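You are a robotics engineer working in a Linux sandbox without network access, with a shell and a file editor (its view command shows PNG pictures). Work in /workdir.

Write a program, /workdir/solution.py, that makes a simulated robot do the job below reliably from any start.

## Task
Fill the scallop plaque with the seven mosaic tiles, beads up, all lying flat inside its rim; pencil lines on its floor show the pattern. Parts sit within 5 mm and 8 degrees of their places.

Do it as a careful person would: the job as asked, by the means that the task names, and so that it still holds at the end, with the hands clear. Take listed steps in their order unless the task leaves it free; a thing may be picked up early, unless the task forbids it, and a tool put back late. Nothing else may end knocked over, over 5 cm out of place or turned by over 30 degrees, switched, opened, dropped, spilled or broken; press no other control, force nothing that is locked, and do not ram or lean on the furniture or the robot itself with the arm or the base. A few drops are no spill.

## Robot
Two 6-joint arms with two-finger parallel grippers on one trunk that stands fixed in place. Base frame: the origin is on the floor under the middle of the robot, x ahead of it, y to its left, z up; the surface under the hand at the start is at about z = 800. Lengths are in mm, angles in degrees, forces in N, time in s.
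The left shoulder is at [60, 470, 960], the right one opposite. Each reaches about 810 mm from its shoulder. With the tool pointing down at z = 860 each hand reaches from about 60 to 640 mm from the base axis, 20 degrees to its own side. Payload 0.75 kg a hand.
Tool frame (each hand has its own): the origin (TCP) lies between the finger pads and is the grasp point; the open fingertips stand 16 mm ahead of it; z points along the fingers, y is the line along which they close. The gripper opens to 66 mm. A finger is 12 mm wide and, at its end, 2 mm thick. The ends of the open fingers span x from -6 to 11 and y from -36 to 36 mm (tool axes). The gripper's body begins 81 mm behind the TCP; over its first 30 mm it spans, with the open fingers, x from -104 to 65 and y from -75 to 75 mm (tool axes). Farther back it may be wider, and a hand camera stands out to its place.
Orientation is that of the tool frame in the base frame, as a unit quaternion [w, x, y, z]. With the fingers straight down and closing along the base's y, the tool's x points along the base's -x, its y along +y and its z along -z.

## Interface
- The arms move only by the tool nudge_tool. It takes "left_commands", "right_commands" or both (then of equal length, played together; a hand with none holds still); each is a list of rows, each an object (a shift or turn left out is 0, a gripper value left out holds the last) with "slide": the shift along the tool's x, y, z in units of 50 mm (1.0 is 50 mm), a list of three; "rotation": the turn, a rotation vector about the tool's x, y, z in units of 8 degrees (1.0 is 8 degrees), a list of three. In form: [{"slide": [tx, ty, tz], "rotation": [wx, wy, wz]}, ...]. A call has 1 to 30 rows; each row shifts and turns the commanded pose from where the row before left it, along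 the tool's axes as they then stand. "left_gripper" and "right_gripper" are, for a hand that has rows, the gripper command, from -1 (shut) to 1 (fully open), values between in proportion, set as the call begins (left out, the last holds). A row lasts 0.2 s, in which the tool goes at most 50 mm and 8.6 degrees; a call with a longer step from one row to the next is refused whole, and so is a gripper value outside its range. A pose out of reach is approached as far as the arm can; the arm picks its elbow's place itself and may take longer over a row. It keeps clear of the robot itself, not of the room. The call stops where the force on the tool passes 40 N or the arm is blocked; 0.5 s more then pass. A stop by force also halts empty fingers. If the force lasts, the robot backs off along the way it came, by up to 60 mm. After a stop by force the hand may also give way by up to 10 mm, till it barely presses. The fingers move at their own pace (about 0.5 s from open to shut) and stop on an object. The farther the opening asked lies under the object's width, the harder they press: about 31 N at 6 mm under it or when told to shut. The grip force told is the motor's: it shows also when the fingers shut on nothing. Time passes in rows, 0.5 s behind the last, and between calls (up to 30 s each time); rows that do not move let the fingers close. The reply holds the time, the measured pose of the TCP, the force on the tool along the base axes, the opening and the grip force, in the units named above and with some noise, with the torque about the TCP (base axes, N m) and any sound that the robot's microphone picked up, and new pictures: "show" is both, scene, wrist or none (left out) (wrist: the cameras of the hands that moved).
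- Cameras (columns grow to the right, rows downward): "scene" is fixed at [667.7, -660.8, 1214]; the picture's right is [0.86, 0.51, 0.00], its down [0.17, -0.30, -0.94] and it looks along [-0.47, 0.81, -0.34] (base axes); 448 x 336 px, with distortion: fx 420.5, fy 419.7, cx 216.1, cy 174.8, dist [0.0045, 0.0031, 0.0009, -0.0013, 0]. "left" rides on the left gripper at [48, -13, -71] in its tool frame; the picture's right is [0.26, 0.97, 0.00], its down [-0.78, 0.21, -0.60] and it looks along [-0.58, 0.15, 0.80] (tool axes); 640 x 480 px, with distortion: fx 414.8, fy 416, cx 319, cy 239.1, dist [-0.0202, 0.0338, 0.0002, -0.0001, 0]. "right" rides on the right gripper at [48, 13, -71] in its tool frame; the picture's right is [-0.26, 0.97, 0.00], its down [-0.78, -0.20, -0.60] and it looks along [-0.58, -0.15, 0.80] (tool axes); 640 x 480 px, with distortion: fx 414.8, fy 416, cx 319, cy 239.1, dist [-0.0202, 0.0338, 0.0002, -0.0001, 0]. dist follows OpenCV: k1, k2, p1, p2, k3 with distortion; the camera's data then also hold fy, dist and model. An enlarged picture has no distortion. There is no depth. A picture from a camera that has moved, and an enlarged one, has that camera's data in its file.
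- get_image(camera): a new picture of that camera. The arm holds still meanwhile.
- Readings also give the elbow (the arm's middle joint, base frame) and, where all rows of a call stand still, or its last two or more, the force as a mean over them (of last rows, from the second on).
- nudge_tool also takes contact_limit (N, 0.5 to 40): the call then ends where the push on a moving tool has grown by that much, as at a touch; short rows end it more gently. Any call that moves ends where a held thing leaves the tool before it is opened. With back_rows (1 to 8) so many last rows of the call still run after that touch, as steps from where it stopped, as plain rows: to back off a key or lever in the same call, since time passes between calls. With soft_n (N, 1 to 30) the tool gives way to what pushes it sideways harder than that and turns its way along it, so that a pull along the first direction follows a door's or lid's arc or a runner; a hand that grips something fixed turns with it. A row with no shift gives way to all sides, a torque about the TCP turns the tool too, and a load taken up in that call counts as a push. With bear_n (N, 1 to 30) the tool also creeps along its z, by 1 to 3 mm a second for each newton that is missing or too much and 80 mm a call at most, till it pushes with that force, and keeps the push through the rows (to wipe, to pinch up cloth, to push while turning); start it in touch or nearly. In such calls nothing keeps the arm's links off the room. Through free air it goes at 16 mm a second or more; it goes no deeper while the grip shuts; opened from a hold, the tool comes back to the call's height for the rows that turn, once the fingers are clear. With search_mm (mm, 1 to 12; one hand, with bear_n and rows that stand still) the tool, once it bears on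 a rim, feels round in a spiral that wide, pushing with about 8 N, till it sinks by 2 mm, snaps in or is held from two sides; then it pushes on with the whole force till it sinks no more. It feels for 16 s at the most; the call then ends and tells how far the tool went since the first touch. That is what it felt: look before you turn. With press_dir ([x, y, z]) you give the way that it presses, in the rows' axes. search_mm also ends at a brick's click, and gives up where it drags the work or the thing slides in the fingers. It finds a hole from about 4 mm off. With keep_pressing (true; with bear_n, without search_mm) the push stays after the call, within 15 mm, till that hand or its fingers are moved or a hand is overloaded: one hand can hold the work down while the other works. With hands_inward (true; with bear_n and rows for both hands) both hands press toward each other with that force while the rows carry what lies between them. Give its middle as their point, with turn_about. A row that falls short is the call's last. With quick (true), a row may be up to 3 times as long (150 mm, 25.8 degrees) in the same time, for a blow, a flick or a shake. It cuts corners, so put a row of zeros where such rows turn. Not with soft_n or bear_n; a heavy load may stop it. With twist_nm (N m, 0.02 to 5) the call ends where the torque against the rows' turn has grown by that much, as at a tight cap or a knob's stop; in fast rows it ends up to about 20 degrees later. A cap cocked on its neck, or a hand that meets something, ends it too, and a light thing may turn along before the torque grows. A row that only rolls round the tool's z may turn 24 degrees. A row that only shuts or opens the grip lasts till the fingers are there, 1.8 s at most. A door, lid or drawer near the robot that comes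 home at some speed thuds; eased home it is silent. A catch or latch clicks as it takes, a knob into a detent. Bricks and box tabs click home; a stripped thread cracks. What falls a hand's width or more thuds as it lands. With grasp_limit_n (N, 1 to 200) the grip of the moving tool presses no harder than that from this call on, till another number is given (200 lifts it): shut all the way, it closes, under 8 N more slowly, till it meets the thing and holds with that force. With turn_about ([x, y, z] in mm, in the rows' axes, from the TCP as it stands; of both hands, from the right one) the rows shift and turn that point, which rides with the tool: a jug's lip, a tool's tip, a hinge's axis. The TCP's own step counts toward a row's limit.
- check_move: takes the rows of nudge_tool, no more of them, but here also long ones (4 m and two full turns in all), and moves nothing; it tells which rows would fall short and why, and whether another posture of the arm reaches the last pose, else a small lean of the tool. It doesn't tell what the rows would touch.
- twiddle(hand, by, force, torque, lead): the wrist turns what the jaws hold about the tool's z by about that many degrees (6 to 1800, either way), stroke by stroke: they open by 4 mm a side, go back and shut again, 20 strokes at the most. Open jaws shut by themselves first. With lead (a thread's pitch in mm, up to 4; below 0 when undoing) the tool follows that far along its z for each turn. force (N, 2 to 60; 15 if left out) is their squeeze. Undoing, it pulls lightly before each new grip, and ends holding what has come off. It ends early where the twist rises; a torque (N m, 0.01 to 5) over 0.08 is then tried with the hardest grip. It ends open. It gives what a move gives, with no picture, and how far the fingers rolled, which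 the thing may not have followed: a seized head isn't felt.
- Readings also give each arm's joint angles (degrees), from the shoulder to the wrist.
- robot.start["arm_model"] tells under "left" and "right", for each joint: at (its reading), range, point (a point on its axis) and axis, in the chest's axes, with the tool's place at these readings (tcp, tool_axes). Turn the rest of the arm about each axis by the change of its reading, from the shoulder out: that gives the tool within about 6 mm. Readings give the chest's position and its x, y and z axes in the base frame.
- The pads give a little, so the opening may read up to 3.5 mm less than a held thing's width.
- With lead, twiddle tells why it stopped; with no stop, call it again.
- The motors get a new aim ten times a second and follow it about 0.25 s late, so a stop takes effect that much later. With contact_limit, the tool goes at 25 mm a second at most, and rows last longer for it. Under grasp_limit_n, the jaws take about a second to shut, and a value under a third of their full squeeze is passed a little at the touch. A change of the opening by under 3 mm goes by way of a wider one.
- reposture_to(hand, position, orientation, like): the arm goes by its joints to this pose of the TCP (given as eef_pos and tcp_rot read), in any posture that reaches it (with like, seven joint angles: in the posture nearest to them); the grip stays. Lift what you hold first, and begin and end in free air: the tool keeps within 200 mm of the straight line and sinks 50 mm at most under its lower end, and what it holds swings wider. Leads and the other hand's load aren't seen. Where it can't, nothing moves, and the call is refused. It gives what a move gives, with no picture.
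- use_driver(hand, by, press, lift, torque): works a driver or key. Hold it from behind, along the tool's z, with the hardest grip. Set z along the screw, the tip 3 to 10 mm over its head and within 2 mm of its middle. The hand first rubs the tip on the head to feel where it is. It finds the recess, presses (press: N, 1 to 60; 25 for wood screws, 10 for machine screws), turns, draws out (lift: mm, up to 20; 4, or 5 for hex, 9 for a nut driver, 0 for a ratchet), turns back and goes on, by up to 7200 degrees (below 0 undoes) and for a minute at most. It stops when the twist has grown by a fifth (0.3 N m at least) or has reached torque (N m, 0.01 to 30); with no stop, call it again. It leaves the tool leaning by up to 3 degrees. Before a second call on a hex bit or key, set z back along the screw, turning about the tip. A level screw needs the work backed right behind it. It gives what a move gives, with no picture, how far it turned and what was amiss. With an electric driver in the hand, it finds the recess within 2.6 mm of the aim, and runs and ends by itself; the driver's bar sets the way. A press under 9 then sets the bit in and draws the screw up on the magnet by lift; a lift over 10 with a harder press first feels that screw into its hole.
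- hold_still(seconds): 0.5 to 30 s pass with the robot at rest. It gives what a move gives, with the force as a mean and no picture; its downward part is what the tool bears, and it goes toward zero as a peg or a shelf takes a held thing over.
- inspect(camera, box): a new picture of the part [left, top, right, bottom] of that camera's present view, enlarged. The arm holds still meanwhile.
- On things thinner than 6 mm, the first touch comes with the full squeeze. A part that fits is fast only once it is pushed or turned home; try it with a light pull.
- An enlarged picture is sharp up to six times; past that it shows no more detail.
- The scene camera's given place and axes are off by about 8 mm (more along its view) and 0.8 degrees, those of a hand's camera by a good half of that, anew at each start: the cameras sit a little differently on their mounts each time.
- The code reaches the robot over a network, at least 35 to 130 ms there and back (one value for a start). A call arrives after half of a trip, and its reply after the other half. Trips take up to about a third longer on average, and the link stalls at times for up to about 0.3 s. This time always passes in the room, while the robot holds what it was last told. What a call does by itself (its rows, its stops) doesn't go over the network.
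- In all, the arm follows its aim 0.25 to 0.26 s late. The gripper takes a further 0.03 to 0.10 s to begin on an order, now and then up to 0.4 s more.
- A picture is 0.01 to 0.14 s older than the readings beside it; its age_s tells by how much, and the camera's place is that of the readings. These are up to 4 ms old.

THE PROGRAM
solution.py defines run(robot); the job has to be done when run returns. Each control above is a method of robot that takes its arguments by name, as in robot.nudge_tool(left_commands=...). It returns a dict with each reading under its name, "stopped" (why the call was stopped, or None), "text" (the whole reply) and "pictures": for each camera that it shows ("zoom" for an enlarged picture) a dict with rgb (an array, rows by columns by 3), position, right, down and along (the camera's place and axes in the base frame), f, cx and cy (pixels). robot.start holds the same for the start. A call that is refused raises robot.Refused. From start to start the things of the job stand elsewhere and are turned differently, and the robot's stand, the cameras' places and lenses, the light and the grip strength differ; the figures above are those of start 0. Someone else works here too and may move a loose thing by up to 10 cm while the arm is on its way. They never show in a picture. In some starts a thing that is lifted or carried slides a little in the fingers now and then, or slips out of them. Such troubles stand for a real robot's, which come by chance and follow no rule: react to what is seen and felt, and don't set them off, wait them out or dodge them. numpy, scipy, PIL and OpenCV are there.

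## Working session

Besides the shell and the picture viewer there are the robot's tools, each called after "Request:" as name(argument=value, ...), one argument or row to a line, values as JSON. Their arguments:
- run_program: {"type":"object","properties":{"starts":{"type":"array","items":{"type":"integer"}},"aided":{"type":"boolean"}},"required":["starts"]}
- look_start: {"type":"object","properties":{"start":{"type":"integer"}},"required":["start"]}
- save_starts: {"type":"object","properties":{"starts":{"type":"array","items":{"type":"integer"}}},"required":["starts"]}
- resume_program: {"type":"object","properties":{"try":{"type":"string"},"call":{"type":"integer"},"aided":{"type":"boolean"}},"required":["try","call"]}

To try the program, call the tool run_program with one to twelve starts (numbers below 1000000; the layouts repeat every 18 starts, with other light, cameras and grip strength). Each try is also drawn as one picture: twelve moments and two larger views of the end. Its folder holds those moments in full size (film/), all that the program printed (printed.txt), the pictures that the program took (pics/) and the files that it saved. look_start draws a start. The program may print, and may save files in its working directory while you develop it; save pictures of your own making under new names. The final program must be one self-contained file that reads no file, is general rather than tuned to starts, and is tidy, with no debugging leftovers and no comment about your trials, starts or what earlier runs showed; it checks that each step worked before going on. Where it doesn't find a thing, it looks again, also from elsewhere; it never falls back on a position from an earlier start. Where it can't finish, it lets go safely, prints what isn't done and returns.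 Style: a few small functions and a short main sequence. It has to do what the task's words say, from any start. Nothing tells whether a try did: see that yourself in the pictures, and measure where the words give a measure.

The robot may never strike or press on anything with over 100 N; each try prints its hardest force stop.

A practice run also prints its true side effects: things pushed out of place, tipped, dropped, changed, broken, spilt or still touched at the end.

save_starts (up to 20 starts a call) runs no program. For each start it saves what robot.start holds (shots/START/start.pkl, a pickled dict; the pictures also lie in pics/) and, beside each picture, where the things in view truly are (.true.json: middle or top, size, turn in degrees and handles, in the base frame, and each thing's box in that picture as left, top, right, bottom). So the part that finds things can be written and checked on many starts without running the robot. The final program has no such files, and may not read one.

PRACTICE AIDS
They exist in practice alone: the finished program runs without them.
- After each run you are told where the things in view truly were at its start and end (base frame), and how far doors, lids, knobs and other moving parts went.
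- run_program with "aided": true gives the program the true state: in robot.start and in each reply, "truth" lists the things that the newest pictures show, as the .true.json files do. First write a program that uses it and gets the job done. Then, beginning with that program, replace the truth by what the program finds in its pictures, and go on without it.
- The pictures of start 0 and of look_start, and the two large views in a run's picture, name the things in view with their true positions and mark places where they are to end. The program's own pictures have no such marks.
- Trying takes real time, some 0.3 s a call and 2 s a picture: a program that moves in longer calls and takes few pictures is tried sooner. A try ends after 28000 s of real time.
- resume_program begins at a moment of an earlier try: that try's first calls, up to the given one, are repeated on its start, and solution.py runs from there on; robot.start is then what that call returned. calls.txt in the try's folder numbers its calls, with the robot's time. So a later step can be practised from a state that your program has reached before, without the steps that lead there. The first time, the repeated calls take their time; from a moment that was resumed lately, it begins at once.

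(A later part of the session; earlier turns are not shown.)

Request:
run_program(
  starts=[66,67,68,69,70,71,72,73,74,75,76,77],
)

```text
start 66: the program ran to its end; ended at 558 s after 459 calls; force stops 0; side effects: none; picture: runs/023_start66/film.png
truly, at the start (base frame, mm): scallop plaque middle [431.0, 74.0, 811.0], turned -7.0 degrees; yellow mosaic tile middle [460.0, -145.0, 812.0], turned 176.0 degrees; teal mosaic tile middle [543.0, -275.0, 812.0], turned 175.0 degrees; pink mosaic tile middle [427.0, 356.0, 812.0], turned 67.0 degrees; blue mosaic tile middle [576.0, 214.0, 812.0], turned -105.0 degrees; purple mosaic tile middle [346.0, -132.0, 812.0], turned -66.0 degrees; green mosaic tile middle [439.0, 245.0, 812.0], turned 25.0 degrees; orange mosaic tile middle [544.0, 295.0, 812.0], turned 15.0 degrees; dark tag with a powdered star middle [705.0, 295.0, 801.0], turned -81.0 degrees; cream chipboard tag middle [705.0, 200.0, 801.0], turned -94.0 degrees
truly, at the end (base frame, mm): scallop plaque middle [431.0, 74.0, 811.0], turned -7.0 degrees; yellow mosaic tile middle [425.0, 30.0, 828.0], turned -8.0 degrees; teal mosaic tile middle [377.0, 70.0, 828.0], turned -8.0 degrees; pink mosaic tile middle [428.0, 68.0, 828.0], turned -8.0 degrees; blue mosaic tile middle [479.0, 47.0, 828.0], turned -8.0 degrees; purple mosaic tile middle [395.0, 118.0, 828.0], turned -7.0 degrees; green mosaic tile middle [449.0, 111.0, 828.0], turned -8.0 degrees; orange mosaic tile middle [485.0, 97.0, 828.0], turned -7.0 degrees; glue cap middle [610.0, -550.0, 813.0], turned -90.0 degrees; bottle of craft glue middle [676.0, -636.0, 887.0], turned -70.0 degrees; pearl middle [708.0, -546.0, 829.0], turned 18.0 degrees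; pearl middle [706.0, -572.0, 827.0], turned 71.0 degrees; pearl middle [716.0, -530.0, 827.0], turned 66.0 degrees; white bowl of pearls middle [710.0, -554.0, 828.0], turned -90.0 degrees
truly, parts that move: switch of the heat tool slides from 0 (shut) to 10 (open) mm: 0 at the start, 0 to 0 on the way, 0 at the end
All seven tiles are laid.
calls 459 robot s 558.0 real s 1623 cpu 78

start 67: the program ran to its end; ended at 529 s after 420 calls; force stops 0; side effects: none; picture: runs/023_start67/film.png
truly, at the start (base frame, mm): scallop plaque middle [395.0, 26.0, 811.0], turned -78.0 degrees; yellow mosaic tile middle [241.0, -15.0, 812.0], turned 102.0 degrees; teal mosaic tile middle [391.0, -260.0, 812.0], turned 174.0 degrees; pink mosaic tile middle [326.0, 378.0, 812.0], turned -146.0 degrees; blue mosaic tile middle [390.0, 278.0, 812.0], turned 156.0 degrees; purple mosaic tile middle [398.0, -146.0, 812.0], turned -25.0 degrees; green mosaic tile middle [291.0, 229.0, 812.0], turned -163.0 degrees; orange mosaic tile middle [497.0, 216.0, 812.0], turned 4.0 degrees; cream chipboard tag middle [605.0, 250.0, 801.0], turned -94.0 degrees; dark tag with a powdered star middle [605.0, 345.0, 801.0], turned -81.0 degrees
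truly, at the end (base frame, mm): scallop plaque middle [395.0, 26.0, 811.0], turned -78.0 degrees; yellow mosaic tile middle [351.0, 17.0, 828.0], turned -78.0 degrees; teal mosaic tile middle [373.0, 75.0, 828.0], turned -78.0 degrees; pink mosaic tile middle [389.0, 27.0, 828.0], turned -77.0 degrees; blue mosaic tile middle [385.0, -28.0, 828.0], turned -78.0 degrees; purple mosaic tile middle [423.0, 75.0, 828.0], turned -77.0 degrees; green mosaic tile middle [436.0, 22.0, 828.0], turned -78.0 degrees; orange mosaic tile middle [436.0, -16.0, 828.0], turned -78.0 degrees; glue cap middle [510.0, -500.0, 813.0], turned -90.0 degrees; bottle of craft glue middle [576.0, -586.0, 887.0], turned -70.0 degrees; silver filigree bead middle [592.0, -488.0, 828.0], turned 137.0 degrees; pearl middle [594.0, -511.0, 825.0], turned -19.0 degrees; pearl middle [594.0, -524.0, 827.0], turned 66.0 degrees; pearl middle [597.0, -500.0, 824.0], turned -10.0 degrees; pearl middle [608.0, -496.0, 829.0], turned 18.0 degrees; pearl middle [606.0, -522.0, 827.0], turned 71.0 degrees
truly, parts that move: switch of the heat tool slides from 0 (shut) to 10 (open) mm: 0 at the start, 0 to 0 on the way, 0 at the end
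All seven tiles are laid.
calls 420 robot s 528.9 real s 1564 cpu 76

start 68: the program ran to its end; ended at 485 s after 383 calls; force stops 0; side effects: none; picture: runs/023_start68/film.png
truly, at the start (base frame, mm): scallop plaque middle [346.0, 118.0, 811.0], turned -91.0 degrees; yellow mosaic tile middle [305.0, -115.0, 812.0], turned 168.0 degrees; teal mosaic tile middle [437.0, -88.0, 812.0], turned 63.0 degrees; pink mosaic tile middle [245.0, 287.0, 812.0], turned -38.0 degrees; blue mosaic tile middle [496.0, 170.0, 812.0], turned 64.0 degrees; purple mosaic tile middle [249.0, -35.0, 812.0], turned 73.0 degrees; green mosaic tile middle [379.0, 417.0, 812.0], turned -75.0 degrees; orange mosaic tile middle [379.0, 300.0, 812.0], turned -98.0 degrees; dark tag with a powdered star middle [605.0, 395.0, 801.0], turned -81.0 degrees; cream chipboard tag middle [605.0, 300.0, 801.0], turned -94.0 degrees; printed sheet of ice creams middle [662.0, 17.0, 801.0], its own corners [[613.0, 59.0, 800.0], [611.0, -21.0, 800.0], [711.0, -24.0, 800.0], [713.0, 56.0, 800.0]], 100% lying open
truly, at the end (base frame, mm): scallop plaque middle [346.0, 118.0, 811.0], turned -91.0 degrees; yellow mosaic tile middle [302.0, 119.0, 828.0], turned -91.0 degrees; teal mosaic tile middle [337.0, 170.0, 828.0], turned -91.0 degrees; pink mosaic tile middle [339.0, 122.0, 828.0], turned -91.0 degrees; blue mosaic tile middle [325.0, 68.0, 828.0], turned -91.0 degrees; purple mosaic tile middle [386.0, 159.0, 828.0], turned -91.0 degrees; green mosaic tile middle [384.0, 104.0, 828.0], turned -92.0 degrees; orange mosaic tile middle [374.0, 67.0, 828.0], turned -91.0 degrees; glue cap middle [510.0, -450.0, 813.0], turned -90.0 degrees; bottle of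 craft glue middle [576.0, -536.0, 887.0], turned -70.0 degrees; silver filigree bead middle [592.0, -438.0, 828.0], turned 137.0 degrees; pearl middle [594.0, -461.0, 825.0], turned -19.0 degrees; pearl middle [597.0, -450.0, 824.0], turned -10.0 degrees; pearl middle [606.0, -472.0, 827.0], turned 71.0 degrees; pearl middle [608.0, -446.0, 829.0], turned 18.0 degrees; pearl middle [607.0, -436.0, 823.0], turned 36.0 degrees
the left arm was stopped: stopped in row 6 (left hand): the held thing left the tool; the commanded pose is now the measured one
the yellow tile is not where it was
All seven tiles are laid.
calls 383 robot s 484.6 real s 1558 cpu 73

start 69: the program ran to its end; ended at 512 s after 411 calls; force stops 0; side effects: none; picture: runs/023_start69/film.png
truly, at the start (base frame, mm): scallop plaque middle [434.0, 171.0, 811.0], turned -20.0 degrees; yellow mosaic tile middle [510.0, -82.0, 812.0], turned -56.0 degrees; teal mosaic tile middle [370.0, -144.0, 812.0], turned 149.0 degrees; pink mosaic tile middle [369.0, 448.0, 812.0], turned 60.0 degrees; blue mosaic tile middle [459.0, 448.0, 812.0], turned -161.0 degrees; purple mosaic tile middle [431.0, 24.0, 812.0], turned -179.0 degrees; green mosaic tile middle [393.0, 360.0, 812.0], turned -93.0 degrees; orange mosaic tile middle [506.0, 365.0, 812.0], turned -91.0 degrees; glue cap middle [610.0, -450.0, 813.0], turned -90.0 degrees; bottle of craft glue middle [676.0, -536.0, 887.0], turned -70.0 degrees; silver filigree bead middle [692.0, -438.0, 828.0], turned 137.0 degrees; pearl middle [697.0, -450.0, 824.0], turned -10.0 degrees; pearl middle [706.0, -472.0, 827.0], turned 71.0 degrees; pearl middle [708.0, -446.0, 829.0], turned 18.0 degrees; pearl middle [707.0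, -436.0, 823.0], turned 36.0 degrees; white bowl of pearls middle [710.0, -454.0, 828.0], turned -90.0 degrees
truly, at the end (base frame, mm): scallop plaque middle [434.0, 171.0, 811.0], turned -20.0 degrees; yellow mosaic tile middle [420.0, 129.0, 828.0], turned -20.0 degrees; teal mosaic tile middle [381.0, 178.0, 828.0], turned -20.0 degrees; pink mosaic tile middle [429.0, 165.0, 828.0], turned -19.0 degrees; blue mosaic tile middle [476.0, 135.0, 828.0], turned -20.0 degrees; purple mosaic tile middle [408.0, 222.0, 828.0], turned -19.0 degrees; green mosaic tile middle [461.0, 203.0, 828.0], turned -20.0 degrees; orange mosaic tile middle [492.0, 181.0, 828.0], turned -20.0 degrees; glue cap middle [610.0, -450.0, 813.0], turned -90.0 degrees; bottle of craft glue middle [676.0, -536.0, 887.0], turned -70.0 degrees; pearl middle [697.0, -450.0, 824.0], turned -10.0 degrees; pearl middle [706.0, -472.0, 827.0], turned 71.0 degrees; pearl middle [708.0, -446.0, 829.0], turned 18.0 degrees; pearl middle [707.0, -436.0, 823.0], turned 36.0 degrees; white bowl of pearls middle [710.0, -454.0, 828.0], turned -90.0 degrees; silver filigree bead middle [711.0, -458.0, 825.0], turned 99.0 degrees
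the left arm was stopped: stopped in row 6 (left hand): the held thing left the tool; the commanded pose is now the measured one
the green tile is not where it was
All seven tiles are laid.
calls 411 robot s 511.8 real s 1600 cpu 71

start 70: the program ran to its end; ended at 423 s after 352 calls; force stops 0; side effects: none; picture: runs/023_start70/film.png
truly, at the start (base frame, mm): scallop plaque middle [309.0, 118.0, 811.0], turned -85.0 degrees; yellow mosaic tile middle [428.0, -43.0, 812.0], turned -30.0 degrees; teal mosaic tile middle [257.0, -192.0, 812.0], turned -93.0 degrees; pink mosaic tile middle [272.0, 376.0, 812.0], turned -56.0 degrees; blue mosaic tile middle [483.0, 295.0, 812.0], turned 24.0 degrees; purple mosaic tile middle [325.0, -63.0, 812.0], turned -164.0 degrees; green mosaic tile middle [289.0, 286.0, 812.0], turned -44.0 degrees; orange mosaic tile middle [383.0, 353.0, 812.0], turned -80.0 degrees; cream chipboard tag middle [605.0, 250.0, 801.0], turned -94.0 degrees; dark tag with a powdered star middle [605.0, 345.0, 801.0], turned -81.0 degrees
truly, at the end (base frame, mm): scallop plaque middle [309.0, 118.0, 811.0], turned -85.0 degrees; yellow mosaic tile middle [264.0, 114.0, 828.0], turned -85.0 degrees; teal mosaic tile middle [294.0, 169.0, 828.0], turned -85.0 degrees; pink mosaic tile middle [301.0, 121.0, 828.0], turned -85.0 degrees; blue mosaic tile middle [292.0, 66.0, 828.0], turned -85.0 degrees; purple mosaic tile middle [344.0, 162.0, 828.0], turned -85.0 degrees; green mosaic tile middle [348.0, 108.0, 828.0], turned -86.0 degrees; orange mosaic tile middle [343.0, 70.0, 828.0], turned -85.0 degrees; glue cap middle [510.0, -500.0, 813.0], turned -90.0 degrees; bottle of craft glue middle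 [576.0, -586.0, 887.0], turned -70.0 degrees; silver filigree bead middle [592.0, -488.0, 828.0], turned 137.0 degrees; pearl middle [594.0, -511.0, 825.0], turned -19.0 degrees; pearl middle [594.0, -524.0, 827.0], turned 66.0 degrees; pearl middle [597.0, -500.0, 824.0], turned -10.0 degrees; pearl middle [608.0, -496.0, 829.0], turned 18.0 degrees; pearl middle [607.0, -486.0, 823.0], turned 36.0 degrees
All seven tiles are laid.
calls 351 robot s 422.7 real s 1486 cpu 60

start 71: the program ran to its end; ended at 411 s after 354 calls; force stops 0; side effects: none; picture: runs/023_start71/film.png
truly, at the start (base frame, mm): scallop plaque middle [399.0, 188.0, 811.0], turned -89.0 degrees; yellow mosaic tile middle [418.0, -9.0, 812.0], turned -65.0 degrees; teal mosaic tile middle [473.0, -175.0, 812.0], turned 50.0 degrees; pink mosaic tile middle [285.0, 398.0, 812.0], turned -147.0 degrees; blue mosaic tile middle [475.0, 366.0, 812.0], turned 93.0 degrees; purple mosaic tile middle [303.0, -35.0, 812.0], turned -117.0 degrees; green mosaic tile middle [544.0, 173.0, 812.0], turned 84.0 degrees; orange mosaic tile middle [409.0, 439.0, 812.0], turned -179.0 degrees; dark tag with a powdered star middle [655.0, 395.0, 801.0], turned -81.0 degrees; cream chipboard tag middle [655.0, 300.0, 801.0], turned -94.0 degrees
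truly, at the end (base frame, mm): scallop plaque middle [399.0, 188.0, 811.0], turned -89.0 degrees; yellow mosaic tile middle [355.0, 186.0, 828.0], turned -89.0 degrees; teal mosaic tile middle [387.0, 239.0, 828.0], turned -89.0 degrees; pink mosaic tile middle [394.0, 189.0, 828.0], turned -89.0 degrees; blue mosaic tile middle [380.0, 136.0, 828.0], turned -89.0 degrees; purple mosaic tile middle [438.0, 229.0, 828.0], turned -89.0 degrees; green mosaic tile middle [439.0, 175.0, 828.0], turned -89.0 degrees; orange mosaic tile middle [431.0, 138.0, 828.0], turned -89.0 degrees; glue cap middle [560.0, -450.0, 813.0], turned -90.0 degrees; bottle of craft glue middle [626.0, -536.0, 887.0], turned -70.0 degrees; silver filigree bead middle [642.0, -438.0, 828.0], turned 137.0 degrees; pearl middle [647.0, -450.0, 824.0], turned -10.0 degrees; pearl middle [656.0, -472.0, 827.0], turned 71.0 degrees; pearl middle [658.0, -446.0, 829.0], turned 18.0 degrees; pearl middle [657.0, -436.0, 823.0], turned 36.0 degrees; white bowl of pearls middle [660.0, -454.0, 828.0], turned -90.0 degrees
truly, parts that move: switch of the heat tool slides from 0 (shut) to 10 (open) mm: 0 at the start, 0 to 0 on the way, 0 at the end
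All seven tiles are laid.
calls 354 robot s 411.0 real s 1419 cpu 64

start 72: the program ran to its end; ended at 499 s after 394 calls; force stops 0; side effects: none; picture: runs/023_start72/film.png
truly, at the start (base frame, mm): scallop plaque middle [423.0, 157.0, 811.0], turned 7.0 degrees; yellow mosaic tile middle [404.0, 8.0, 812.0], turned 39.0 degrees; teal mosaic tile middle [312.0, -146.0, 812.0], turned -21.0 degrees; pink mosaic tile middle [536.0, 437.0, 812.0], turned 65.0 degrees; blue mosaic tile middle [412.0, 355.0, 812.0], turned -22.0 degrees; purple mosaic tile middle [444.0, -137.0, 812.0], turned -1.0 degrees; green mosaic tile middle [313.0, 304.0, 812.0], turned 2.0 degrees; orange mosaic tile middle [389.0, 439.0, 812.0], turned 1.0 degrees; dark tag with a powdered star middle [655.0, 395.0, 801.0], turned -81.0 degrees; cream chipboard tag middle [655.0, 300.0, 801.0], turned -94.0 degrees
truly, at the end (base frame, mm): scallop plaque middle [423.0, 157.0, 811.0], turned 7.0 degrees; yellow mosaic tile middle [429.0, 113.0, 828.0], turned 7.0 degrees; teal mosaic tile middle [372.0, 140.0, 828.0], turned 7.0 degrees; pink mosaic tile middle [421.0, 150.0, 828.0], turned 6.0 degrees; blue mosaic tile middle [476.0, 143.0, 828.0], turned 7.0 degrees; purple mosaic tile middle [377.0, 191.0, 828.0], turned 7.0 degrees; green mosaic tile middle [432.0, 197.0, 828.0], turned 7.0 degrees; orange mosaic tile middle [471.0, 192.0, 828.0], turned 7.0 degrees; glue cap middle [560.0, -450.0, 813.0], turned -90.0 degrees; bottle of craft glue middle [626.0, -536.0, 887.0], turned -70.0 degrees; silver filigree bead middle [642.0, -438.0, 828.0], turned 137.0 degrees; pearl middle [647.0, -450.0, 824.0], turned -10.0 degrees; pearl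 middle [656.0, -472.0, 827.0], turned 71.0 degrees; pearl middle [658.0, -446.0, 829.0], turned 18.0 degrees; pearl middle [657.0, -436.0, 823.0], turned 36.0 degrees; white bowl of pearls middle [660.0, -454.0, 828.0], turned -90.0 degrees
the teal tile is not where it was
All seven tiles are laid.
calls 394 robot s 499.3 real s 1650 cpu 71

start 73: the program ran to its end; ended at 421 s after 354 calls; force stops 0; side effects: none; picture: runs/023_start73/film.png
truly, at the start (base frame, mm): scallop plaque middle [459.0, 196.0, 811.0], turned -99.0 degrees; yellow mosaic tile middle [467.0, -23.0, 812.0], turned -56.0 degrees; teal mosaic tile middle [349.0, -114.0, 812.0], turned 90.0 degrees; pink mosaic tile middle [366.0, 369.0, 812.0], turned 76.0 degrees; blue mosaic tile middle [521.0, 362.0, 812.0], turned -10.0 degrees; purple mosaic tile middle [345.0, 5.0, 812.0], turned 106.0 degrees; green mosaic tile middle [314.0, 218.0, 812.0], turned 152.0 degrees; orange mosaic tile middle [531.0, 453.0, 812.0], turned -57.0 degrees; dark tag with a powdered star middle [655.0, 445.0, 801.0], turned -81.0 degrees; cream chipboard tag middle [655.0, 350.0, 801.0], turned -94.0 degrees
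truly, at the end (base frame, mm): scallop plaque middle [459.0, 196.0, 811.0], turned -99.0 degrees; yellow mosaic tile middle [414.0, 203.0, 828.0], turned -100.0 degrees; teal mosaic tile middle [456.0, 249.0, 828.0], turned -99.0 degrees; pink mosaic tile middle [454.0, 198.0, 828.0], turned -100.0 degrees; blue mosaic tile middle [431.0, 148.0, 828.0], turned -99.0 degrees; purple mosaic tile middle [504.0, 230.0, 828.0], turned -99.0 degrees; green mosaic tile middle [495.0, 176.0, 828.0], turned -99.0 degrees; orange mosaic tile middle [480.0, 141.0, 828.0], turned -99.0 degrees; glue cap middle [560.0, -400.0, 813.0], turned -90.0 degrees; bottle of craft glue middle [626.0, -486.0, 887.0], turned -70.0 degrees; wide flat brush middle [603.0, -598.0, 804.0], turned -9.0 degrees; round brush middle [596.0, -617.0, 803.0], turned -6.0 degrees; silver filigree bead middle [642.0, -388.0, 828.0], turned 137.0 degrees; pearl middle [647.0, -400.0, 824.0], turned -10.0 degrees; black brush in the water pot middle [668.0, -529.0, 863.0], turned 53.0 degrees; fine liner brush middle [612.0, -612.0, 803.0], turned -8.0 degrees
All seven tiles are laid.
calls 354 robot s 421.3 real s 1388 cpu 63

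start 74: the program ran to its end; ended at 421 s after 367 calls; force stops 0; side effects: none; picture: runs/023_start74/film.png
truly, at the start (base frame, mm): scallop plaque middle [302.0, 131.0, 811.0], turned -85.0 degrees; yellow mosaic tile middle [425.0, -114.0, 812.0], turned 172.0 degrees; teal mosaic tile middle [285.0, -145.0, 812.0], turned 116.0 degrees; pink mosaic tile middle [315.0, 357.0, 812.0], turned -175.0 degrees; blue mosaic tile middle [437.0, 304.0, 812.0], turned -32.0 degrees; purple mosaic tile middle [263.0, -30.0, 812.0], turned -145.0 degrees; green mosaic tile middle [479.0, 396.0, 812.0], turned 60.0 degrees; orange mosaic tile middle [473.0, 182.0, 812.0], turned -119.0 degrees; dark tag with a powdered star middle [605.0, 345.0, 801.0], turned -81.0 degrees; cream chipboard tag middle [605.0, 250.0, 801.0], turned -94.0 degrees; printed sheet of ice creams middle [662.0, -33.0, 801.0], its own corners [[613.0, 9.0, 800.0], [611.0, -71.0, 800.0], [711.0, -74.0, 800.0], [713.0, 6.0, 800.0]], 100% lying open
truly, at the end (base frame, mm): scallop plaque middle [302.0, 131.0, 811.0], turned -85.0 degrees; yellow mosaic tile middle [258.0, 128.0, 828.0], turned -85.0 degrees; teal mosaic tile middle [287.0, 183.0, 828.0], turned -85.0 degrees; pink mosaic tile middle [296.0, 134.0, 828.0], turned -85.0 degrees; blue mosaic tile middle [285.0, 79.0, 828.0], turned -85.0 degrees; purple mosaic tile middle [338.0, 175.0, 828.0], turned -84.0 degrees; green mosaic tile middle [342.0, 122.0, 828.0], turned -85.0 degrees; orange mosaic tile middle [336.0, 83.0, 828.0], turned -85.0 degrees; glue cap middle [510.0, -500.0, 813.0], turned -90.0 degrees; bottle of craft glue middle [576.0, -586.0, 887.0], turned -70.0 degrees; silver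 filigree bead middle [592.0, -488.0, 828.0], turned 137.0 degrees; pearl middle [594.0, -511.0, 825.0], turned -19.0 degrees; pearl middle [594.0, -524.0, 827.0], turned 66.0 degrees; pearl middle [597.0, -500.0, 824.0], turned -10.0 degrees; pearl middle [608.0, -496.0, 829.0], turned 18.0 degrees; pearl middle [606.0, -522.0, 827.0], turned 71.0 degrees
All seven tiles are laid.
calls 367 robot s 420.5 real s 1395 cpu 64

start 75: the program ran to its end; ended at 789 s after 537 calls; force stops 0; side effects: none; picture: runs/023_start75/film.png
truly, at the start (base frame, mm): scallop plaque middle [473.0, 83.0, 811.0], turned -91.0 degrees; yellow mosaic tile middle [420.0, -61.0, 812.0], turned 11.0 degrees; teal mosaic tile middle [426.0, -262.0, 812.0], turned 147.0 degrees; pink mosaic tile middle [558.0, 252.0, 812.0], turned -74.0 degrees; blue mosaic tile middle [595.0, 41.0, 812.0], turned -92.0 degrees; purple mosaic tile middle [534.0, -234.0, 812.0], turned 137.0 degrees; green mosaic tile middle [415.0, 255.0, 812.0], turned 176.0 degrees; orange mosaic tile middle [548.0, 339.0, 812.0], turned 114.0 degrees
truly, at the end (base frame, mm): scallop plaque middle [473.0, 83.0, 811.0], turned -91.0 degrees; yellow mosaic tile middle [428.0, 84.0, 828.0], turned -91.0 degrees; teal mosaic tile middle [463.0, 136.0, 828.0], turned -91.0 degrees; pink mosaic tile middle [466.0, 87.0, 828.0], turned -91.0 degrees; blue mosaic tile middle [595.0, 41.0, 812.0], turned -92.0 degrees; purple mosaic tile middle [512.0, 124.0, 828.0], turned -91.0 degrees; green mosaic tile middle [511.0, 68.0, 828.0], turned -91.0 degrees; orange mosaic tile middle [503.0, 32.0, 828.0], turned -91.0 degrees; glue cap middle [660.0, -550.0, 813.0], turned -90.0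 degrees
the teal tile is not where it was
the blue tile is out of reach
the blue tile is out of reach
the blue tile is out of reach
the blue tile is out of reach
the blue tile is out of reach
the blue tile is out of reach
the blue tile is out of reach
the blue tile is out of reach
the blue tile is out of reach
the blue tile is out of reach
the blue tile is out of reach
the blue tile is out of reach
Not done: these tiles are not in their cells: blue.
calls 537 robot s 789.2 real s 1998 cpu 108

start 76: the program ran to its end; ended at 549 s after 431 calls; force stops 0; side effects: none; picture: runs/023_start76/film.png
truly, at the start (base frame, mm): scallop plaque middle [322.0, 81.0, 811.0], turned -75.0 degrees; yellow mosaic tile middle [266.0, -170.0, 812.0], turned -61.0 degrees; teal mosaic tile middle [389.0, -270.0, 812.0], turned -50.0 degrees; pink mosaic tile middle [255.0, 290.0, 812.0], turned 70.0 degrees; blue mosaic tile middle [411.0, 268.0, 812.0], turned -160.0 degrees; purple mosaic tile middle [362.0, -118.0, 812.0], turned 133.0 degrees; green mosaic tile middle [501.0, 114.0, 812.0], turned 41.0 degrees; orange mosaic tile middle [478.0, 350.0, 812.0], turned 90.0 degrees; cream chipboard tag middle [605.0, 250.0, 801.0], turned -94.0 degrees; printed sheet of ice creams middle [662.0, -33.0, 801.0], its own corners [[613.0, 9.0, 800.0], [611.0, -71.0, 800.0], [711.0, -74.0, 800.0], [713.0, 6.0, 800.0]], 100% lying open; pale pink flower middle [698.0, -215.0, 827.0], turned -90.0 degrees; dark tag with a powdered star middle [605.0, 345.0, 801.0], turned -81.0 degrees
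truly, at the end (base frame, mm): scallop plaque middle [322.0, 81.0, 811.0], turned -75.0 degrees; yellow mosaic tile middle [279.0, 69.0, 828.0], turned -74.0 degrees; teal mosaic tile middle [298.0, 129.0, 828.0], turned -75.0 degrees; pink mosaic tile middle [316.0, 81.0, 828.0], turned -75.0 degrees; blue mosaic tile middle [316.0, 26.0, 828.0], turned -75.0 degrees; purple mosaic tile middle [350.0, 131.0, 828.0], turned -74.0 degrees; green mosaic tile middle [364.0, 78.0, 828.0], turned -75.0 degrees; orange mosaic tile middle [364.0, 40.0, 828.0], turned -75.0 degrees; glue cap middle [510.0, -500.0, 813.0], turned -90.0 degrees; bottle of craft glue middle [576.0, -586.0, 887.0], turned -70.0 degrees; silver filigree bead middle [592.0, -488.0, 828.0], turned 137.0 degrees; pearl middle [594.0, -511.0, 825.0], turned -19.0 degrees; pearl middle [594.0, -524.0, 827.0], turned 66.0 degrees; pearl middle [597.0, -500.0, 824.0], turned -10.0 degrees; pearl middle [608.0, -496.0, 829.0], turned 18.0 degrees; pearl middle [606.0, -522.0, 827.0], turned 71.0 degrees
All seven tiles are laid.
calls 431 robot s 549.2 real s 1672 cpu 82

start 77: the program ran to its end; ended at 560 s after 443 calls; force stops 0; side effects: none; picture: runs/023_start77/film.png
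truly, at the start (base frame, mm): scallop plaque middle [362.0, 88.0, 811.0], turned -91.0 degrees; yellow mosaic tile middle [414.0, -118.0, 812.0], turned -82.0 degrees; teal mosaic tile middle [462.0, -237.0, 812.0], turned 23.0 degrees; pink mosaic tile middle [465.0, 238.0, 812.0], turned 162.0 degrees; blue mosaic tile middle [359.0, 307.0, 812.0], turned -47.0 degrees; purple mosaic tile middle [340.0, -178.0, 812.0], turned 89.0 degrees; green mosaic tile middle [578.0, 97.0, 812.0], turned -146.0 degrees; orange mosaic tile middle [299.0, 393.0, 812.0], turned -94.0 degrees
truly, at the end (base frame, mm): scallop plaque middle [362.0, 88.0, 811.0], turned -91.0 degrees; yellow mosaic tile middle [318.0, 88.0, 828.0], turned -92.0 degrees; teal mosaic tile middle [352.0, 140.0, 828.0], turned -91.0 degrees; pink mosaic tile middle [356.0, 90.0, 828.0], turned -91.0 degrees; blue mosaic tile middle [342.0, 37.0, 828.0], turned -91.0 degrees; purple mosaic tile middle [402.0, 129.0, 828.0], turned -91.0 degrees; green mosaic tile middle [401.0, 73.0, 828.0], turned -91.0 degrees; orange mosaic tile middle [393.0, 37.0, 828.0], turned -91.0 degrees; glue cap middle [560.0, -500.0, 813.0], turned -90.0 degrees; bottle of craft glue middle [626.0, -586.0, 887.0], turned -70.0 degrees; silver filigree bead middle [642.0, -488.0, 828.0], turned 137.0 degrees; pearl middle [647.0, -500.0, 824.0], turned -10.0 degrees; pearl middle [658.0, -496.0, 829.0], turned 18.0 degrees; pearl middle [656.0, -522.0, 827.0], turned 71.0 degrees; pearl middle [657.0, -486.0, 823.0], turned 36.0 degrees; white bowl of pearls middle [660.0, -504.0, 828.0], turned -90.0 degrees
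the yellow tile is not where it was
All seven tiles are laid.
calls 443 robot s 559.7 real s 1773 cpu 78
```

```bash
cd /workdir; ls; ls dev dev/src; wc -l dev/src/*; grep -n "ROUTE\|reach" runs/023_start75/trace.txt | tail -40
```

```text
__pycache__
dev
pics
runs
shots
solution.py
start0
dev:
ba.py
ba_plaque.py
ba_tiles.py
ba_tiles2.py
base.py
build.sh
c1.py
c2.py
c3.py
c4.py
c5.py
c6.py
c7.py
c8.py
c9.py
cells.py
col.py
core.py
crop.py
fing.py
geo.py
gl1.py
good_0825.py
good_0956.py
h1.py
h2.pkl
h2.py
h3.py
id1.py
id2.py
js.py
js2.py
m0.png
m1.png
m2.png
m3.png
m4.png
m5.png
mg.py
miss.py
mont.py
o1.py
o2.py
o3.py
o4.py
o5.py
o6.py
o7.py
o8.py
old
outl.py
ov.py
over.pkl
plaque_ba.pkl
rh.py
rim_stack.npy
scale.py
src
t1.py
t2.py
t3.py
t4.py
t5.py
tb.py
tb2.py
tiles_ba.pkl
track0.py
tv.py
v.png
v2.png
w1.py

dev/src:
a_geo.py
b_vis.py
c_arm.py
d_job.py
x_drop.py
x_flip.py
x_gl.py
x_id.py
x_w.py
z_dbg.py
  164 dev/src/a_geo.py
  224 dev/src/b_vis.py
  295 dev/src/c_arm.py
  407 dev/src/d_job.py
   21 dev/src/x_drop.py
   26 dev/src/x_flip.py
   44 dev/src/x_gl.py
   46 dev/src/x_id.py
   28 dev/src/x_w.py
   70 dev/src/z_dbg.py
 1325 total
17:[16 34] ROUTE yellow [432.1 -83.  799.1  -2.   -0.3  10.4] 56 cost 10.9 right 60 0 [390. -60. 800.   0.   0. -30.]
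48:[50 78] ROUTE yellow [391.2 -58.4 799.4   0.5  -0.1 -30.1] 56 cost 6.7 left 330 -17 None
93:[97 136] ROUTE teal [ 419.2 -275.4  799.2   -0.2    2.4  146.3] 77 cost 10.7 right 240 0 [390. -60. 800.   0.   0. 180.]
102:[105 153] ROUTE teal [ 425.3 -210.4  797.4   -0.6    3.6  138.9] 74 cost 11.0 right 315 0 [390. -60. 800.   0.   0. 180.]
133:[139 198] ROUTE teal [ 391.2  -58.2  799.5    0.5    0.9 -180. ] 76 cost 6.7 left 120 -17 None
177:[184 254] ROUTE blue [610.8  40.  803.3  -0.7  15.   -8.5] 81 cost inf left 0 0 None
182:[192 267] SETBACK the blue tile is out of reach
183:[192 267] ROUTE blue [610.8  40.  803.3  -0.7  15.   -8.5] 87 cost inf left 0 0 None
188:[200 280] SETBACK the blue tile is out of reach
189:[200 280] ROUTE blue [610.8  40.  803.3  -0.7  15.   -8.5] 87 cost inf left 0 0 None
196:[210 300] SETBACK the blue tile is out of reach
197:[210 300] ROUTE blue [610.8  40.  803.3  -0.7  15.   -8.5] 86 cost inf left 0 0 None
203:[219 322] SETBACK the blue tile is out of reach
204:[219 322] ROUTE purple [ 549.5 -253.7  801.3   -2.4    2.8  136.7] 132 cost 11.4 right 225 0 [ 410.  -60.  800.   -0.   -0. -150.]
235:[253 367] ROUTE purple [ 411.6  -58.1  799.8    0.5    0.5 -149.9] 132 cost 7.2 left 90 -17 None
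277:[296 421] ROUTE orange [563.7 332.  810.8  -0.6  -0.8 113.5] 139 cost 11.0 left 285 0 [590. 360. 800.   0.   0.   0.]
308:[330 469] ROUTE orange [593.6 359.6 802.3   0.1  -0.7   0.2] 139 cost 6.3 left 45 -17 None
351:[374 520] ROUTE green [427.8 245.8 803.8  -1.7   0.8 174.8] 158 cost 7.8 left 195 17 None
393:[417 572] ROUTE pink [568.1 245.2 808.9   0.7  -1.8 -75.1] 196 cost 3.8 left 15 -9 None
435:[460 625] ROUTE blue [610.8  40.  803.3  -0.7  15.   -8.5] 196 cost inf left 0 0 None
442:[470 648] SETBACK the blue tile is out of reach
443:[470 648] ROUTE blue [610.8  40.  803.3  -0.7  15.   -8.5] 188 cost inf left 0 0 None
450:[480 674] SETBACK the blue tile is out of reach
451:[480 674] ROUTE blue [610.8  40.  803.3  -0.7  15.   -8.5] 183 cost inf left 0 0 None
456:[488 690] SETBACK the blue tile is out of reach
457:[488 690] ROUTE blue [610.8  40.  803.3  -0.7  15.   -8.5] 188 cost inf left 0 0 None
465:[499 714] SETBACK the blue tile is out of reach
466:[499 714] ROUTE blue [610.8  40.  803.3  -0.7  15.   -8.5] 184 cost inf left 0 0 None
474:[510 736] SETBACK the blue tile is out of reach
475:[510 736] ROUTE blue [610.8  40.  803.3  -0.7  15.   -8.5] 187 cost inf left 0 0 None
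480:[518 749] SETBACK the blue tile is out of reach
481:[518 749] ROUTE blue [610.8  40.  803.3  -0.7  15.   -8.5] 189 cost inf left 0 0 None
488:[528 769] SETBACK the blue tile is out of reach
489:[528 769] ROUTE blue [610.8  40.  803.3  -0.7  15.   -8.5] 183 cost inf left 0 0 None
494:[536 786] SETBACK the blue tile is out of reach
```

```bash
cd /workdir; cat dev/src/c_arm.py
```

```text
# ---------------------------------------------------------------- the arms

SHOULDER = {'left': (60, 470, 960), 'right': (60, -470, 960)}
UPPER_ARM, FOREARM, HAND = 305.94, 300., 200.
LOWEST, HIGHEST = np.array([(-170, -85, 4, -170, 8, -174), (170, 80.5, 160, 170, 125, 174)])
DOWN = pose(turn=(0, 180, 0))
WIDE, NARROW, CARRY = 66, 34, 62
BODY = np.array([(x, y, -81, 1) for x in (-104, 65) for y in (-75, 75)])


def joints(side, tools):
    """Swing, lift, bend, roll, pitch and spin of an arm for tool poses; the bend is 0 out of reach."""
    x, y, z = np.moveaxis(tools[..., :3, 3] - HAND * tools[..., :3, 2] - SHOULDER[side], -1, 0)
    cosine = (x * x + y * y + z * z - UPPER_ARM ** 2 - FOREARM ** 2) / (2 * UPPER_ARM * FOREARM)
    bend = np.arccos(np.clip(cosine, -1, 1))
    lift = np.arctan2(np.hypot(x, y), z) - np.arctan2(FOREARM * np.sin(bend), UPPER_ARM + FOREARM * np.cos(bend))
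    swing = np.arctan2(y, x)
    forearm = Rotation.from_euler('ZY', np.stack([swing, lift + bend], -1).reshape(-1, 2)).inv().as_matrix()
    hand = forearm.reshape(*x.shape, 3, 3) @ tools[..., :3, :3]
    roll, spin = np.arctan2(hand[..., 1, 2], hand[..., 0, 2]), np.arctan2(hand[..., 2, 1], -hand[..., 2, 0])
    return np.degrees(np.stack([swing, lift, bend, roll, np.arccos(hand[..., 2, 2].clip(-1, 1)), spin], -1))


def tool_at(side, angles):
    swing, lift, bend, roll, pitch, spin = angles
    return (flat(*SHOULDER[side], swing) @ pose(turn=(0, lift, 0)) @ pose((0, 0, UPPER_ARM), (0, bend, 0))
            @ flat(0, 0, FOREARM, roll) @ pose(turn=(0, pitch, 0)) @ flat(0, 0, HAND, spin))


def yielding(angles):
    """The lead that each joint's aim needs to bear the arm's weight, and the further lead that gets it moving."""
    load = np.sin(np.radians(angles[1])) + .6 * np.sin(np.radians(angles[1] + angles[2]))
    return np.array((0, -1.24 * load, -.3, 0, 0, 0)), np.array((.16, .52 + .5 * abs(load), .37, .15, .15, .1))


class Arm:
    """One arm with its camera. Its joints droop and stick, so their aim has to lead the goal."""

    def __init__(self, robot, side):
        self.robot, self.side = robot, side
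        self.read(robot.start)
        self.white = white_of(robot.start['pictures'][side])
        self.mount = inv(self.tool) @ camera_of(robot.start['pictures'][side])
        self.mount_error = None
        self.aim, self.bias, self.shut = None, np.zeros(6), False

    def read(self, reply):
        w, *axis = reply[self.side + '_tcp_rot']
        self.tool = pose(reply[self.side + '_eef_pos'], Rotation.from_quat([*axis, w]).as_rotvec(degrees=True))
        self.angles = joints(self.side, self.tool)
        self.gap = reply[self.side + '_finger_gap']
        return reply

    def view(self, picture):
        """The view of a picture; the open fingers in it tell how the camera sits on its mount."""
        self.tool = camera_of(picture) @ inv(self.mount)
        view = View(picture, self.white)
        if self.mount_error is None and self.gap > WIDE - 1:
            fingers, share, _ = fit(view, self.tool, {'fingers': np.eye(4)}, (4, 4, 4, .2, .2, .2), 5.)
            self.mount_error = inv(fingers) @ self.tool if share > .7 else None
        if self.mount_error is not None:
            view.camera = self.tool @ self.mount_error @ self.mount
        return view

    def look(self):
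        return self.view(self.robot.get_image(camera=self.side)['pictures'][self.side])

    def look_closely(self, point, half):
        """An enlarged view round a point, reaching half pixels to each side."""
        column, row = self.look().project(point[None])[0].clip((half, .75 * half), (640 - half, 480 - .75 * half))
        box = [int(column - half), int(row - .75 * half), int(column + half), int(row + .75 * half)]
        return self.view(self.robot.inspect(camera=self.side, box=box)['pictures']['zoom'])

    def take_over(self):
        """Give the arm a known aim, a little above where it is."""
        goal = up(20) @ self.tool
        *axis, w = Rotation.from_matrix(goal[:3, :3]).as_quat().tolist()
        self.aim = joints(self.side, goal)
        try:
            self.read(self.robot.reposture_to(hand=self.side, position=goal[:3, 3].tolist(), orientation=[w, *axis]))
        except self.robot.Refused:
            self.aim = self.angles + yielding(self.angles)[0]

    def rows(self, aim, speed):
        """The rows that take the aim evenly in the joints to a new one, with no dip on the way."""
        for count in itertools.count(1):
            path = np.array([tool_at(self.side, angles) for angles in np.linspace(self.aim, aim, count + 1)])
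            path[:, 2, 3] = np.maximum(path[:, 2, 3], np.linspace(path[0, 2, 3], path[-1, 2, 3], count + 1) - 3)
            steps = np.array([between(a, b) for a, b in zip(path, path[1:])])
            if norm(steps[:, :3], axis=1).max() <= speed / 5 and norm(steps[:, 3:], axis=1).max() <= 8.4:
                self.aim = aim
                return [{'slide': (step[:3] / 50).tolist(), 'rotation': (step[3:] / 8).tolist()} for step in steps]

    def give_up(self, why):
        self.take_over()
        return Setback(f'the {self.side} arm {why}')

    def play(self, rows, gap):
        grip = {} if gap is None else {self.side + '_gripper': 2 * gap / WIDE - 1}
        for first in range(0, len(rows), 30):
            try:
                reply = self.read(self.robot.nudge_tool(**{self.side + '_commands': rows[first:first + 30]}, **grip))
            except self.robot.Refused as refusal:
                raise self.give_up(f'refused a move: {refusal}')
            if reply['stopped']:
                raise self.give_up(f"was stopped: {reply['stopped']}")

    def grip(self, gap):
        self.shut = gap == 0
        self.play([{}] * 4, gap)

    def step(self, goal, gap=None, speed=200., learn=True):
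        """One move to a goal. In free air, what is left of the way tells how the joints' aim is biased."""
        start, end = self.angles, joints(self.side, goal).clip(LOWEST, HIGHEST)
        if norm(between(goal, tool_at(self.side, end))) > 15:
            raise Setback(f'the {self.side} arm does not reach there')
        rows = []
        for angles, pace in (start, 240), (end, speed):
            sag, sticking = yielding(angles)
            aim = angles + sag + self.bias + sticking * np.clip((end - start) / .12, -1, 1)
            rows += self.rows(aim.clip(LOWEST, HIGHEST), pace)
        self.play(rows + [{}] * 2, gap)
        if abs(self.angles - end).max() > 8:
            raise self.give_up('did not follow')
        if learn:
            lead, moved = self.aim - self.angles - sag, self.angles - start
            sliding = np.clip((abs(moved) - .18) / .15, 0, 1)
            stuck = self.bias.clip(lead - sticking, lead + sticking)
            self.bias += .2 * (sliding * (lead - sticking * np.sign(moved)) + (1 - sliding) * stuck - self.bias)

    def go(self, goal, within=6., **options):
        for _ in range(2):
            self.step(goal, **options)
            if norm(self.tool[:3, 3] - goal[:3, 3]) < within:
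                break

    def travel(self, goal):
        """Go to a pose high over the table, straight up first if the hand is low; an empty hand opens wide."""
        if self.tool[2, 3] < TABLE + CARRY + 10:
            self.go(up(TABLE + CARRY + 25 - self.tool[2, 3]) @ self.tool, speed=120)
        self.go(goal, 10, gap=None if self.shut else WIDE)

    def close_in(self, goal, gap):
        """A short step of the empty hand toward a tile, given up if something holds the fingers back."""
        self.step(goal, gap, 120)
        if self.tool[2, 3] - goal[2, 3] > 7:
            raise Setback(f'something is in the way of the {self.side} hand')

    def touch_down(self, goal):
        """Sink toward the goal in short steps until the hand no longer follows; tells if it met something."""
        for height in np.arange(self.tool[2, 3] - goal[2, 3] - 3, 0, -3):
            self.step(up(height) @ goal, learn=False)
            if self.tool[2, 3] - goal[2, 3] - height > 5:
                return True
        return False


# ---------------------------------------------------------------- planning

YAWS, LEANS = np.array(list(itertools.product(range(0, 360, 15), (0, 9, -9, 17, -17, 24, -24, -30, -35)))).T
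ATTITUDES = np.array([flat(0, 0, 0, yaw) @ DOWN @ pose(turn=(0, lean, 0)) for yaw, lean in zip(YAWS, LEANS)])
GRASPS = np.array([up(THICK + 10 + .05 * abs(lean)) for lean in LEANS]) @ ATTITUDES @ flat(-3, 0, -10)


def viewpoints(distance):
    """Tool poses, one for each attitude, from which a point shows above the fingers."""
    return up(15) @ ATTITUDES @ flat(.36 * distance - 48, 0, 71 - .93 * distance)


def strain(side, tools):
    """How awkward tool poses are for an arm; infinite where the joints or the gripper have no room to spare."""
    angles = joints(side, tools)
    room = ((angles > LOWEST + (5, 5, 13, 5, 17, 9)) & (angles < HIGHEST - (5, 3, 5, 60, 3, 9))).all(-1)
    room &= (tools[..., 2, :] @ BODY.T).min(-1) > TABLE + 25
    return np.where(room, (np.maximum(45 - angles[..., 2], 0) / 14) ** 2 + (angles[..., 5] / 150) ** 4, np.inf)


def efforts(side, places):
    """For tile poses and each grasp: the effort of working there, and the spin of the wrist."""
    places = places[..., None, :, :]
    poses = places @ GRASPS, up(CARRY) @ places @ GRASPS, places @ viewpoints(190)
    effort = np.max([strain(side, tools) for tools in poses], 0) + (LEANS / np.where(LEANS < 0, 17, 22)) ** 2
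    return effort, joints(side, poses[0])[..., 5]


def carrying(start, end, grasp=slice(None)):
    """The cost of carrying a tile with one grasp or with each, from the efforts at both ends."""
    twist = abs(start[1] - end[1])
    return (2 + start[0] + end[0] + twist / 200 + np.where(twist > 110, abs(LEANS), 0))[..., grasp]


def laying(side, plaque, name):
    """The efforts at a cell; grasps count less whose camera looks on from over the plaque."""
    effort, spin = efforts(side, plaque @ CELL[name])
    facing = ATTITUDES[:, :2, 0] @ CELL[name][:2, 3] / 50
    return 2 * effort + (1 + facing) * .8, spin


def spots_turned(spots):
    return np.array([flat(x, y, TABLE, yaw) for x, y in spots for yaw in range(0, 360, 30)]).reshape(-1, 4, 4)


def route(place, plaque, name, spots, penalty):
    """The first leg of a tile's cheapest way to its cell: (cost, side, grasp, spot or None)."""
    starts, ends, options = {}, {}, []
    for side in SHOULDER:
        effort, spin = efforts(side, place)
        starts[side], ends[side] = (effort + penalty[side], spin), laying(side, plaque, name)
        cost = carrying(starts[side], ends[side])
        options.append((cost.min(), side, cost.argmin(), None))
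    if len(spots) and min(option[0] for option in options) > 6:
        stops = spots_turned(spots[::len(spots) // 80 + 1])
        at_stops = {side: efforts(side, stops) for side in SHOULDER}
        onward = np.min([carrying(at_stops[side], ends[side]).min(1) for side in SHOULDER], 0)
        for side in SHOULDER:
            cost = carrying(starts[side], at_stops[side]) + onward.clip(0, 60)[:, None] + 2
            stop, grasp = np.unravel_index(cost.argmin(), cost.shape)
            options.append((cost.min(), side, grasp, stops[stop]))
    return min(options, key=FIRST)


def raised_edge(name, place):
    """Where to pinch a tile lying askew, clear of its bead and with x toward it, and the tile's length below there."""
    outline, uphill, level = EDGES[name][name][:, :2], place[2, :2] / norm(place[2, :2]), place[2, 2] < -.99
    top = np.average(outline, 0, np.exp(outline @ uphill / 6))
    top *= max(1, (BEAD_RADIUS + 18) / norm(top))
    edge = flat(*apply(place, np.r_[top, THICK / 2]), np.degrees(np.arctan2(place[1, 2], place[0, 2])))
    return edge @ flat(-9 * level, 0, 11 * level), ((top - outline) @ uphill).max()


def pinch(edge, lean, attitude, back=0, aside=0):
    """The tool pose round a raised edge, or drawn back from it and aside to have the tile in view."""
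    return edge @ pose(turn=(0, lean, 0)) @ flat(-aside, 0, 0) @ attitude @ flat(.3 * aside - 3, 0, -2 - back)


def plan_righting(name, place, spots):
    """The cheapest way to pinch a tile and let it tip over on a spot: (cost, side, lean, attitude, pose of release)."""
    edge, length = raised_edge(name, place)
    stops, options = up(.87 * length + 6) @ spots_turned(spots[::len(spots) // 30 + 1]), [(np.inf,) * 5]
    along_tile = np.clip(np.degrees(np.arccos(place[2, 2])) - 90, -15, 35)
    for side, lean, tilt, spin in itertools.product(SHOULDER, range(-15, 36, 10), (0, 25, -25), (90, -90)):
        attitude = pose(turn=(tilt, 0, 0)) @ flat(0, 0, 0, spin) @ DOWN
        cost = strain(side, np.array([pinch(edge, lean, attitude), pinch(edge, lean, attitude, 75, 50)])).max()
        cost += abs(lean - along_tile) / 4 + abs(tilt) / 8
        if np.isfinite(cost) and abs(lean - along_tile) <= 40 and len(stops):
            releases = pinch(stops, -30, attitude)
            onward = strain(side, releases) + norm(stops[:, :2, 3] - edge[:2, 3], axis=1) / 150
            options.append((cost + onward.min(), side, lean, attitude, releases[onward.argmin()]))
    return min(options, key=FIRST)


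def clearances(name, place, laid):
    """The gaps that a tile at a place in the plaque leaves to the rim's sides and to the laid tiles."""
    def corners(tile, spot):
        return apply(spot, at_height(OUTLINE[tile], 0))[:, :2]

    def beyond(polygon, points):
        normals, offsets = sides(polygon)
        return (points @ normals.T - offsets).min(0).max()

    own, (normals, offsets) = corners(name, place), sides(WELL)
    others = [corners(other, spot) for other, spot in laid.items() if other != name]
    return np.r_[(offsets - own @ normals.T).min(0), [max(beyond(own, other), beyond(other, own)) for other in others]]


def best_place(name, cost):
    """The pose near a tile's cell with the least cost(pose, its offset from the cell)."""
    def at(x):
        return CELL[name] @ flat(x[0], x[1], 0, x[2])

    options = {'initial_simplex': np.r_[np.zeros((1, 3)), np.eye(3)]}
    return at(minimize(lambda x: cost(at(x), x), np.zeros(3), method='Nelder-Mead', options=options).x)


def entry_place(name, laid):
    """Where a tile goes down with the most room on all sides."""
    def cost(place, x):
        return np.exp(-2 * clearances(name, place, laid)).sum() + .002 * (x * x) @ (1, 1, 4)

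    return best_place(name, cost)


def room_left(name, place, laid):
    """The gaps between a tile and the cells that are still empty."""
    return clearances(name, place, {other: CELL[other] for other in TILES if other not in laid})[len(WELL):]


def snug_place(name, laid):
    """Where to push a tile, a little into the rim and its neighbours, to leave room for the others."""
    def cost(place, x):
        pressed = np.minimum(clearances(name, place, laid) + .6, 0)
        return np.exp(-.7 * room_left(name, place, laid)).sum() + 3 * pressed @ pressed + .01 * x @ x

    return best_place(name, cost)
```

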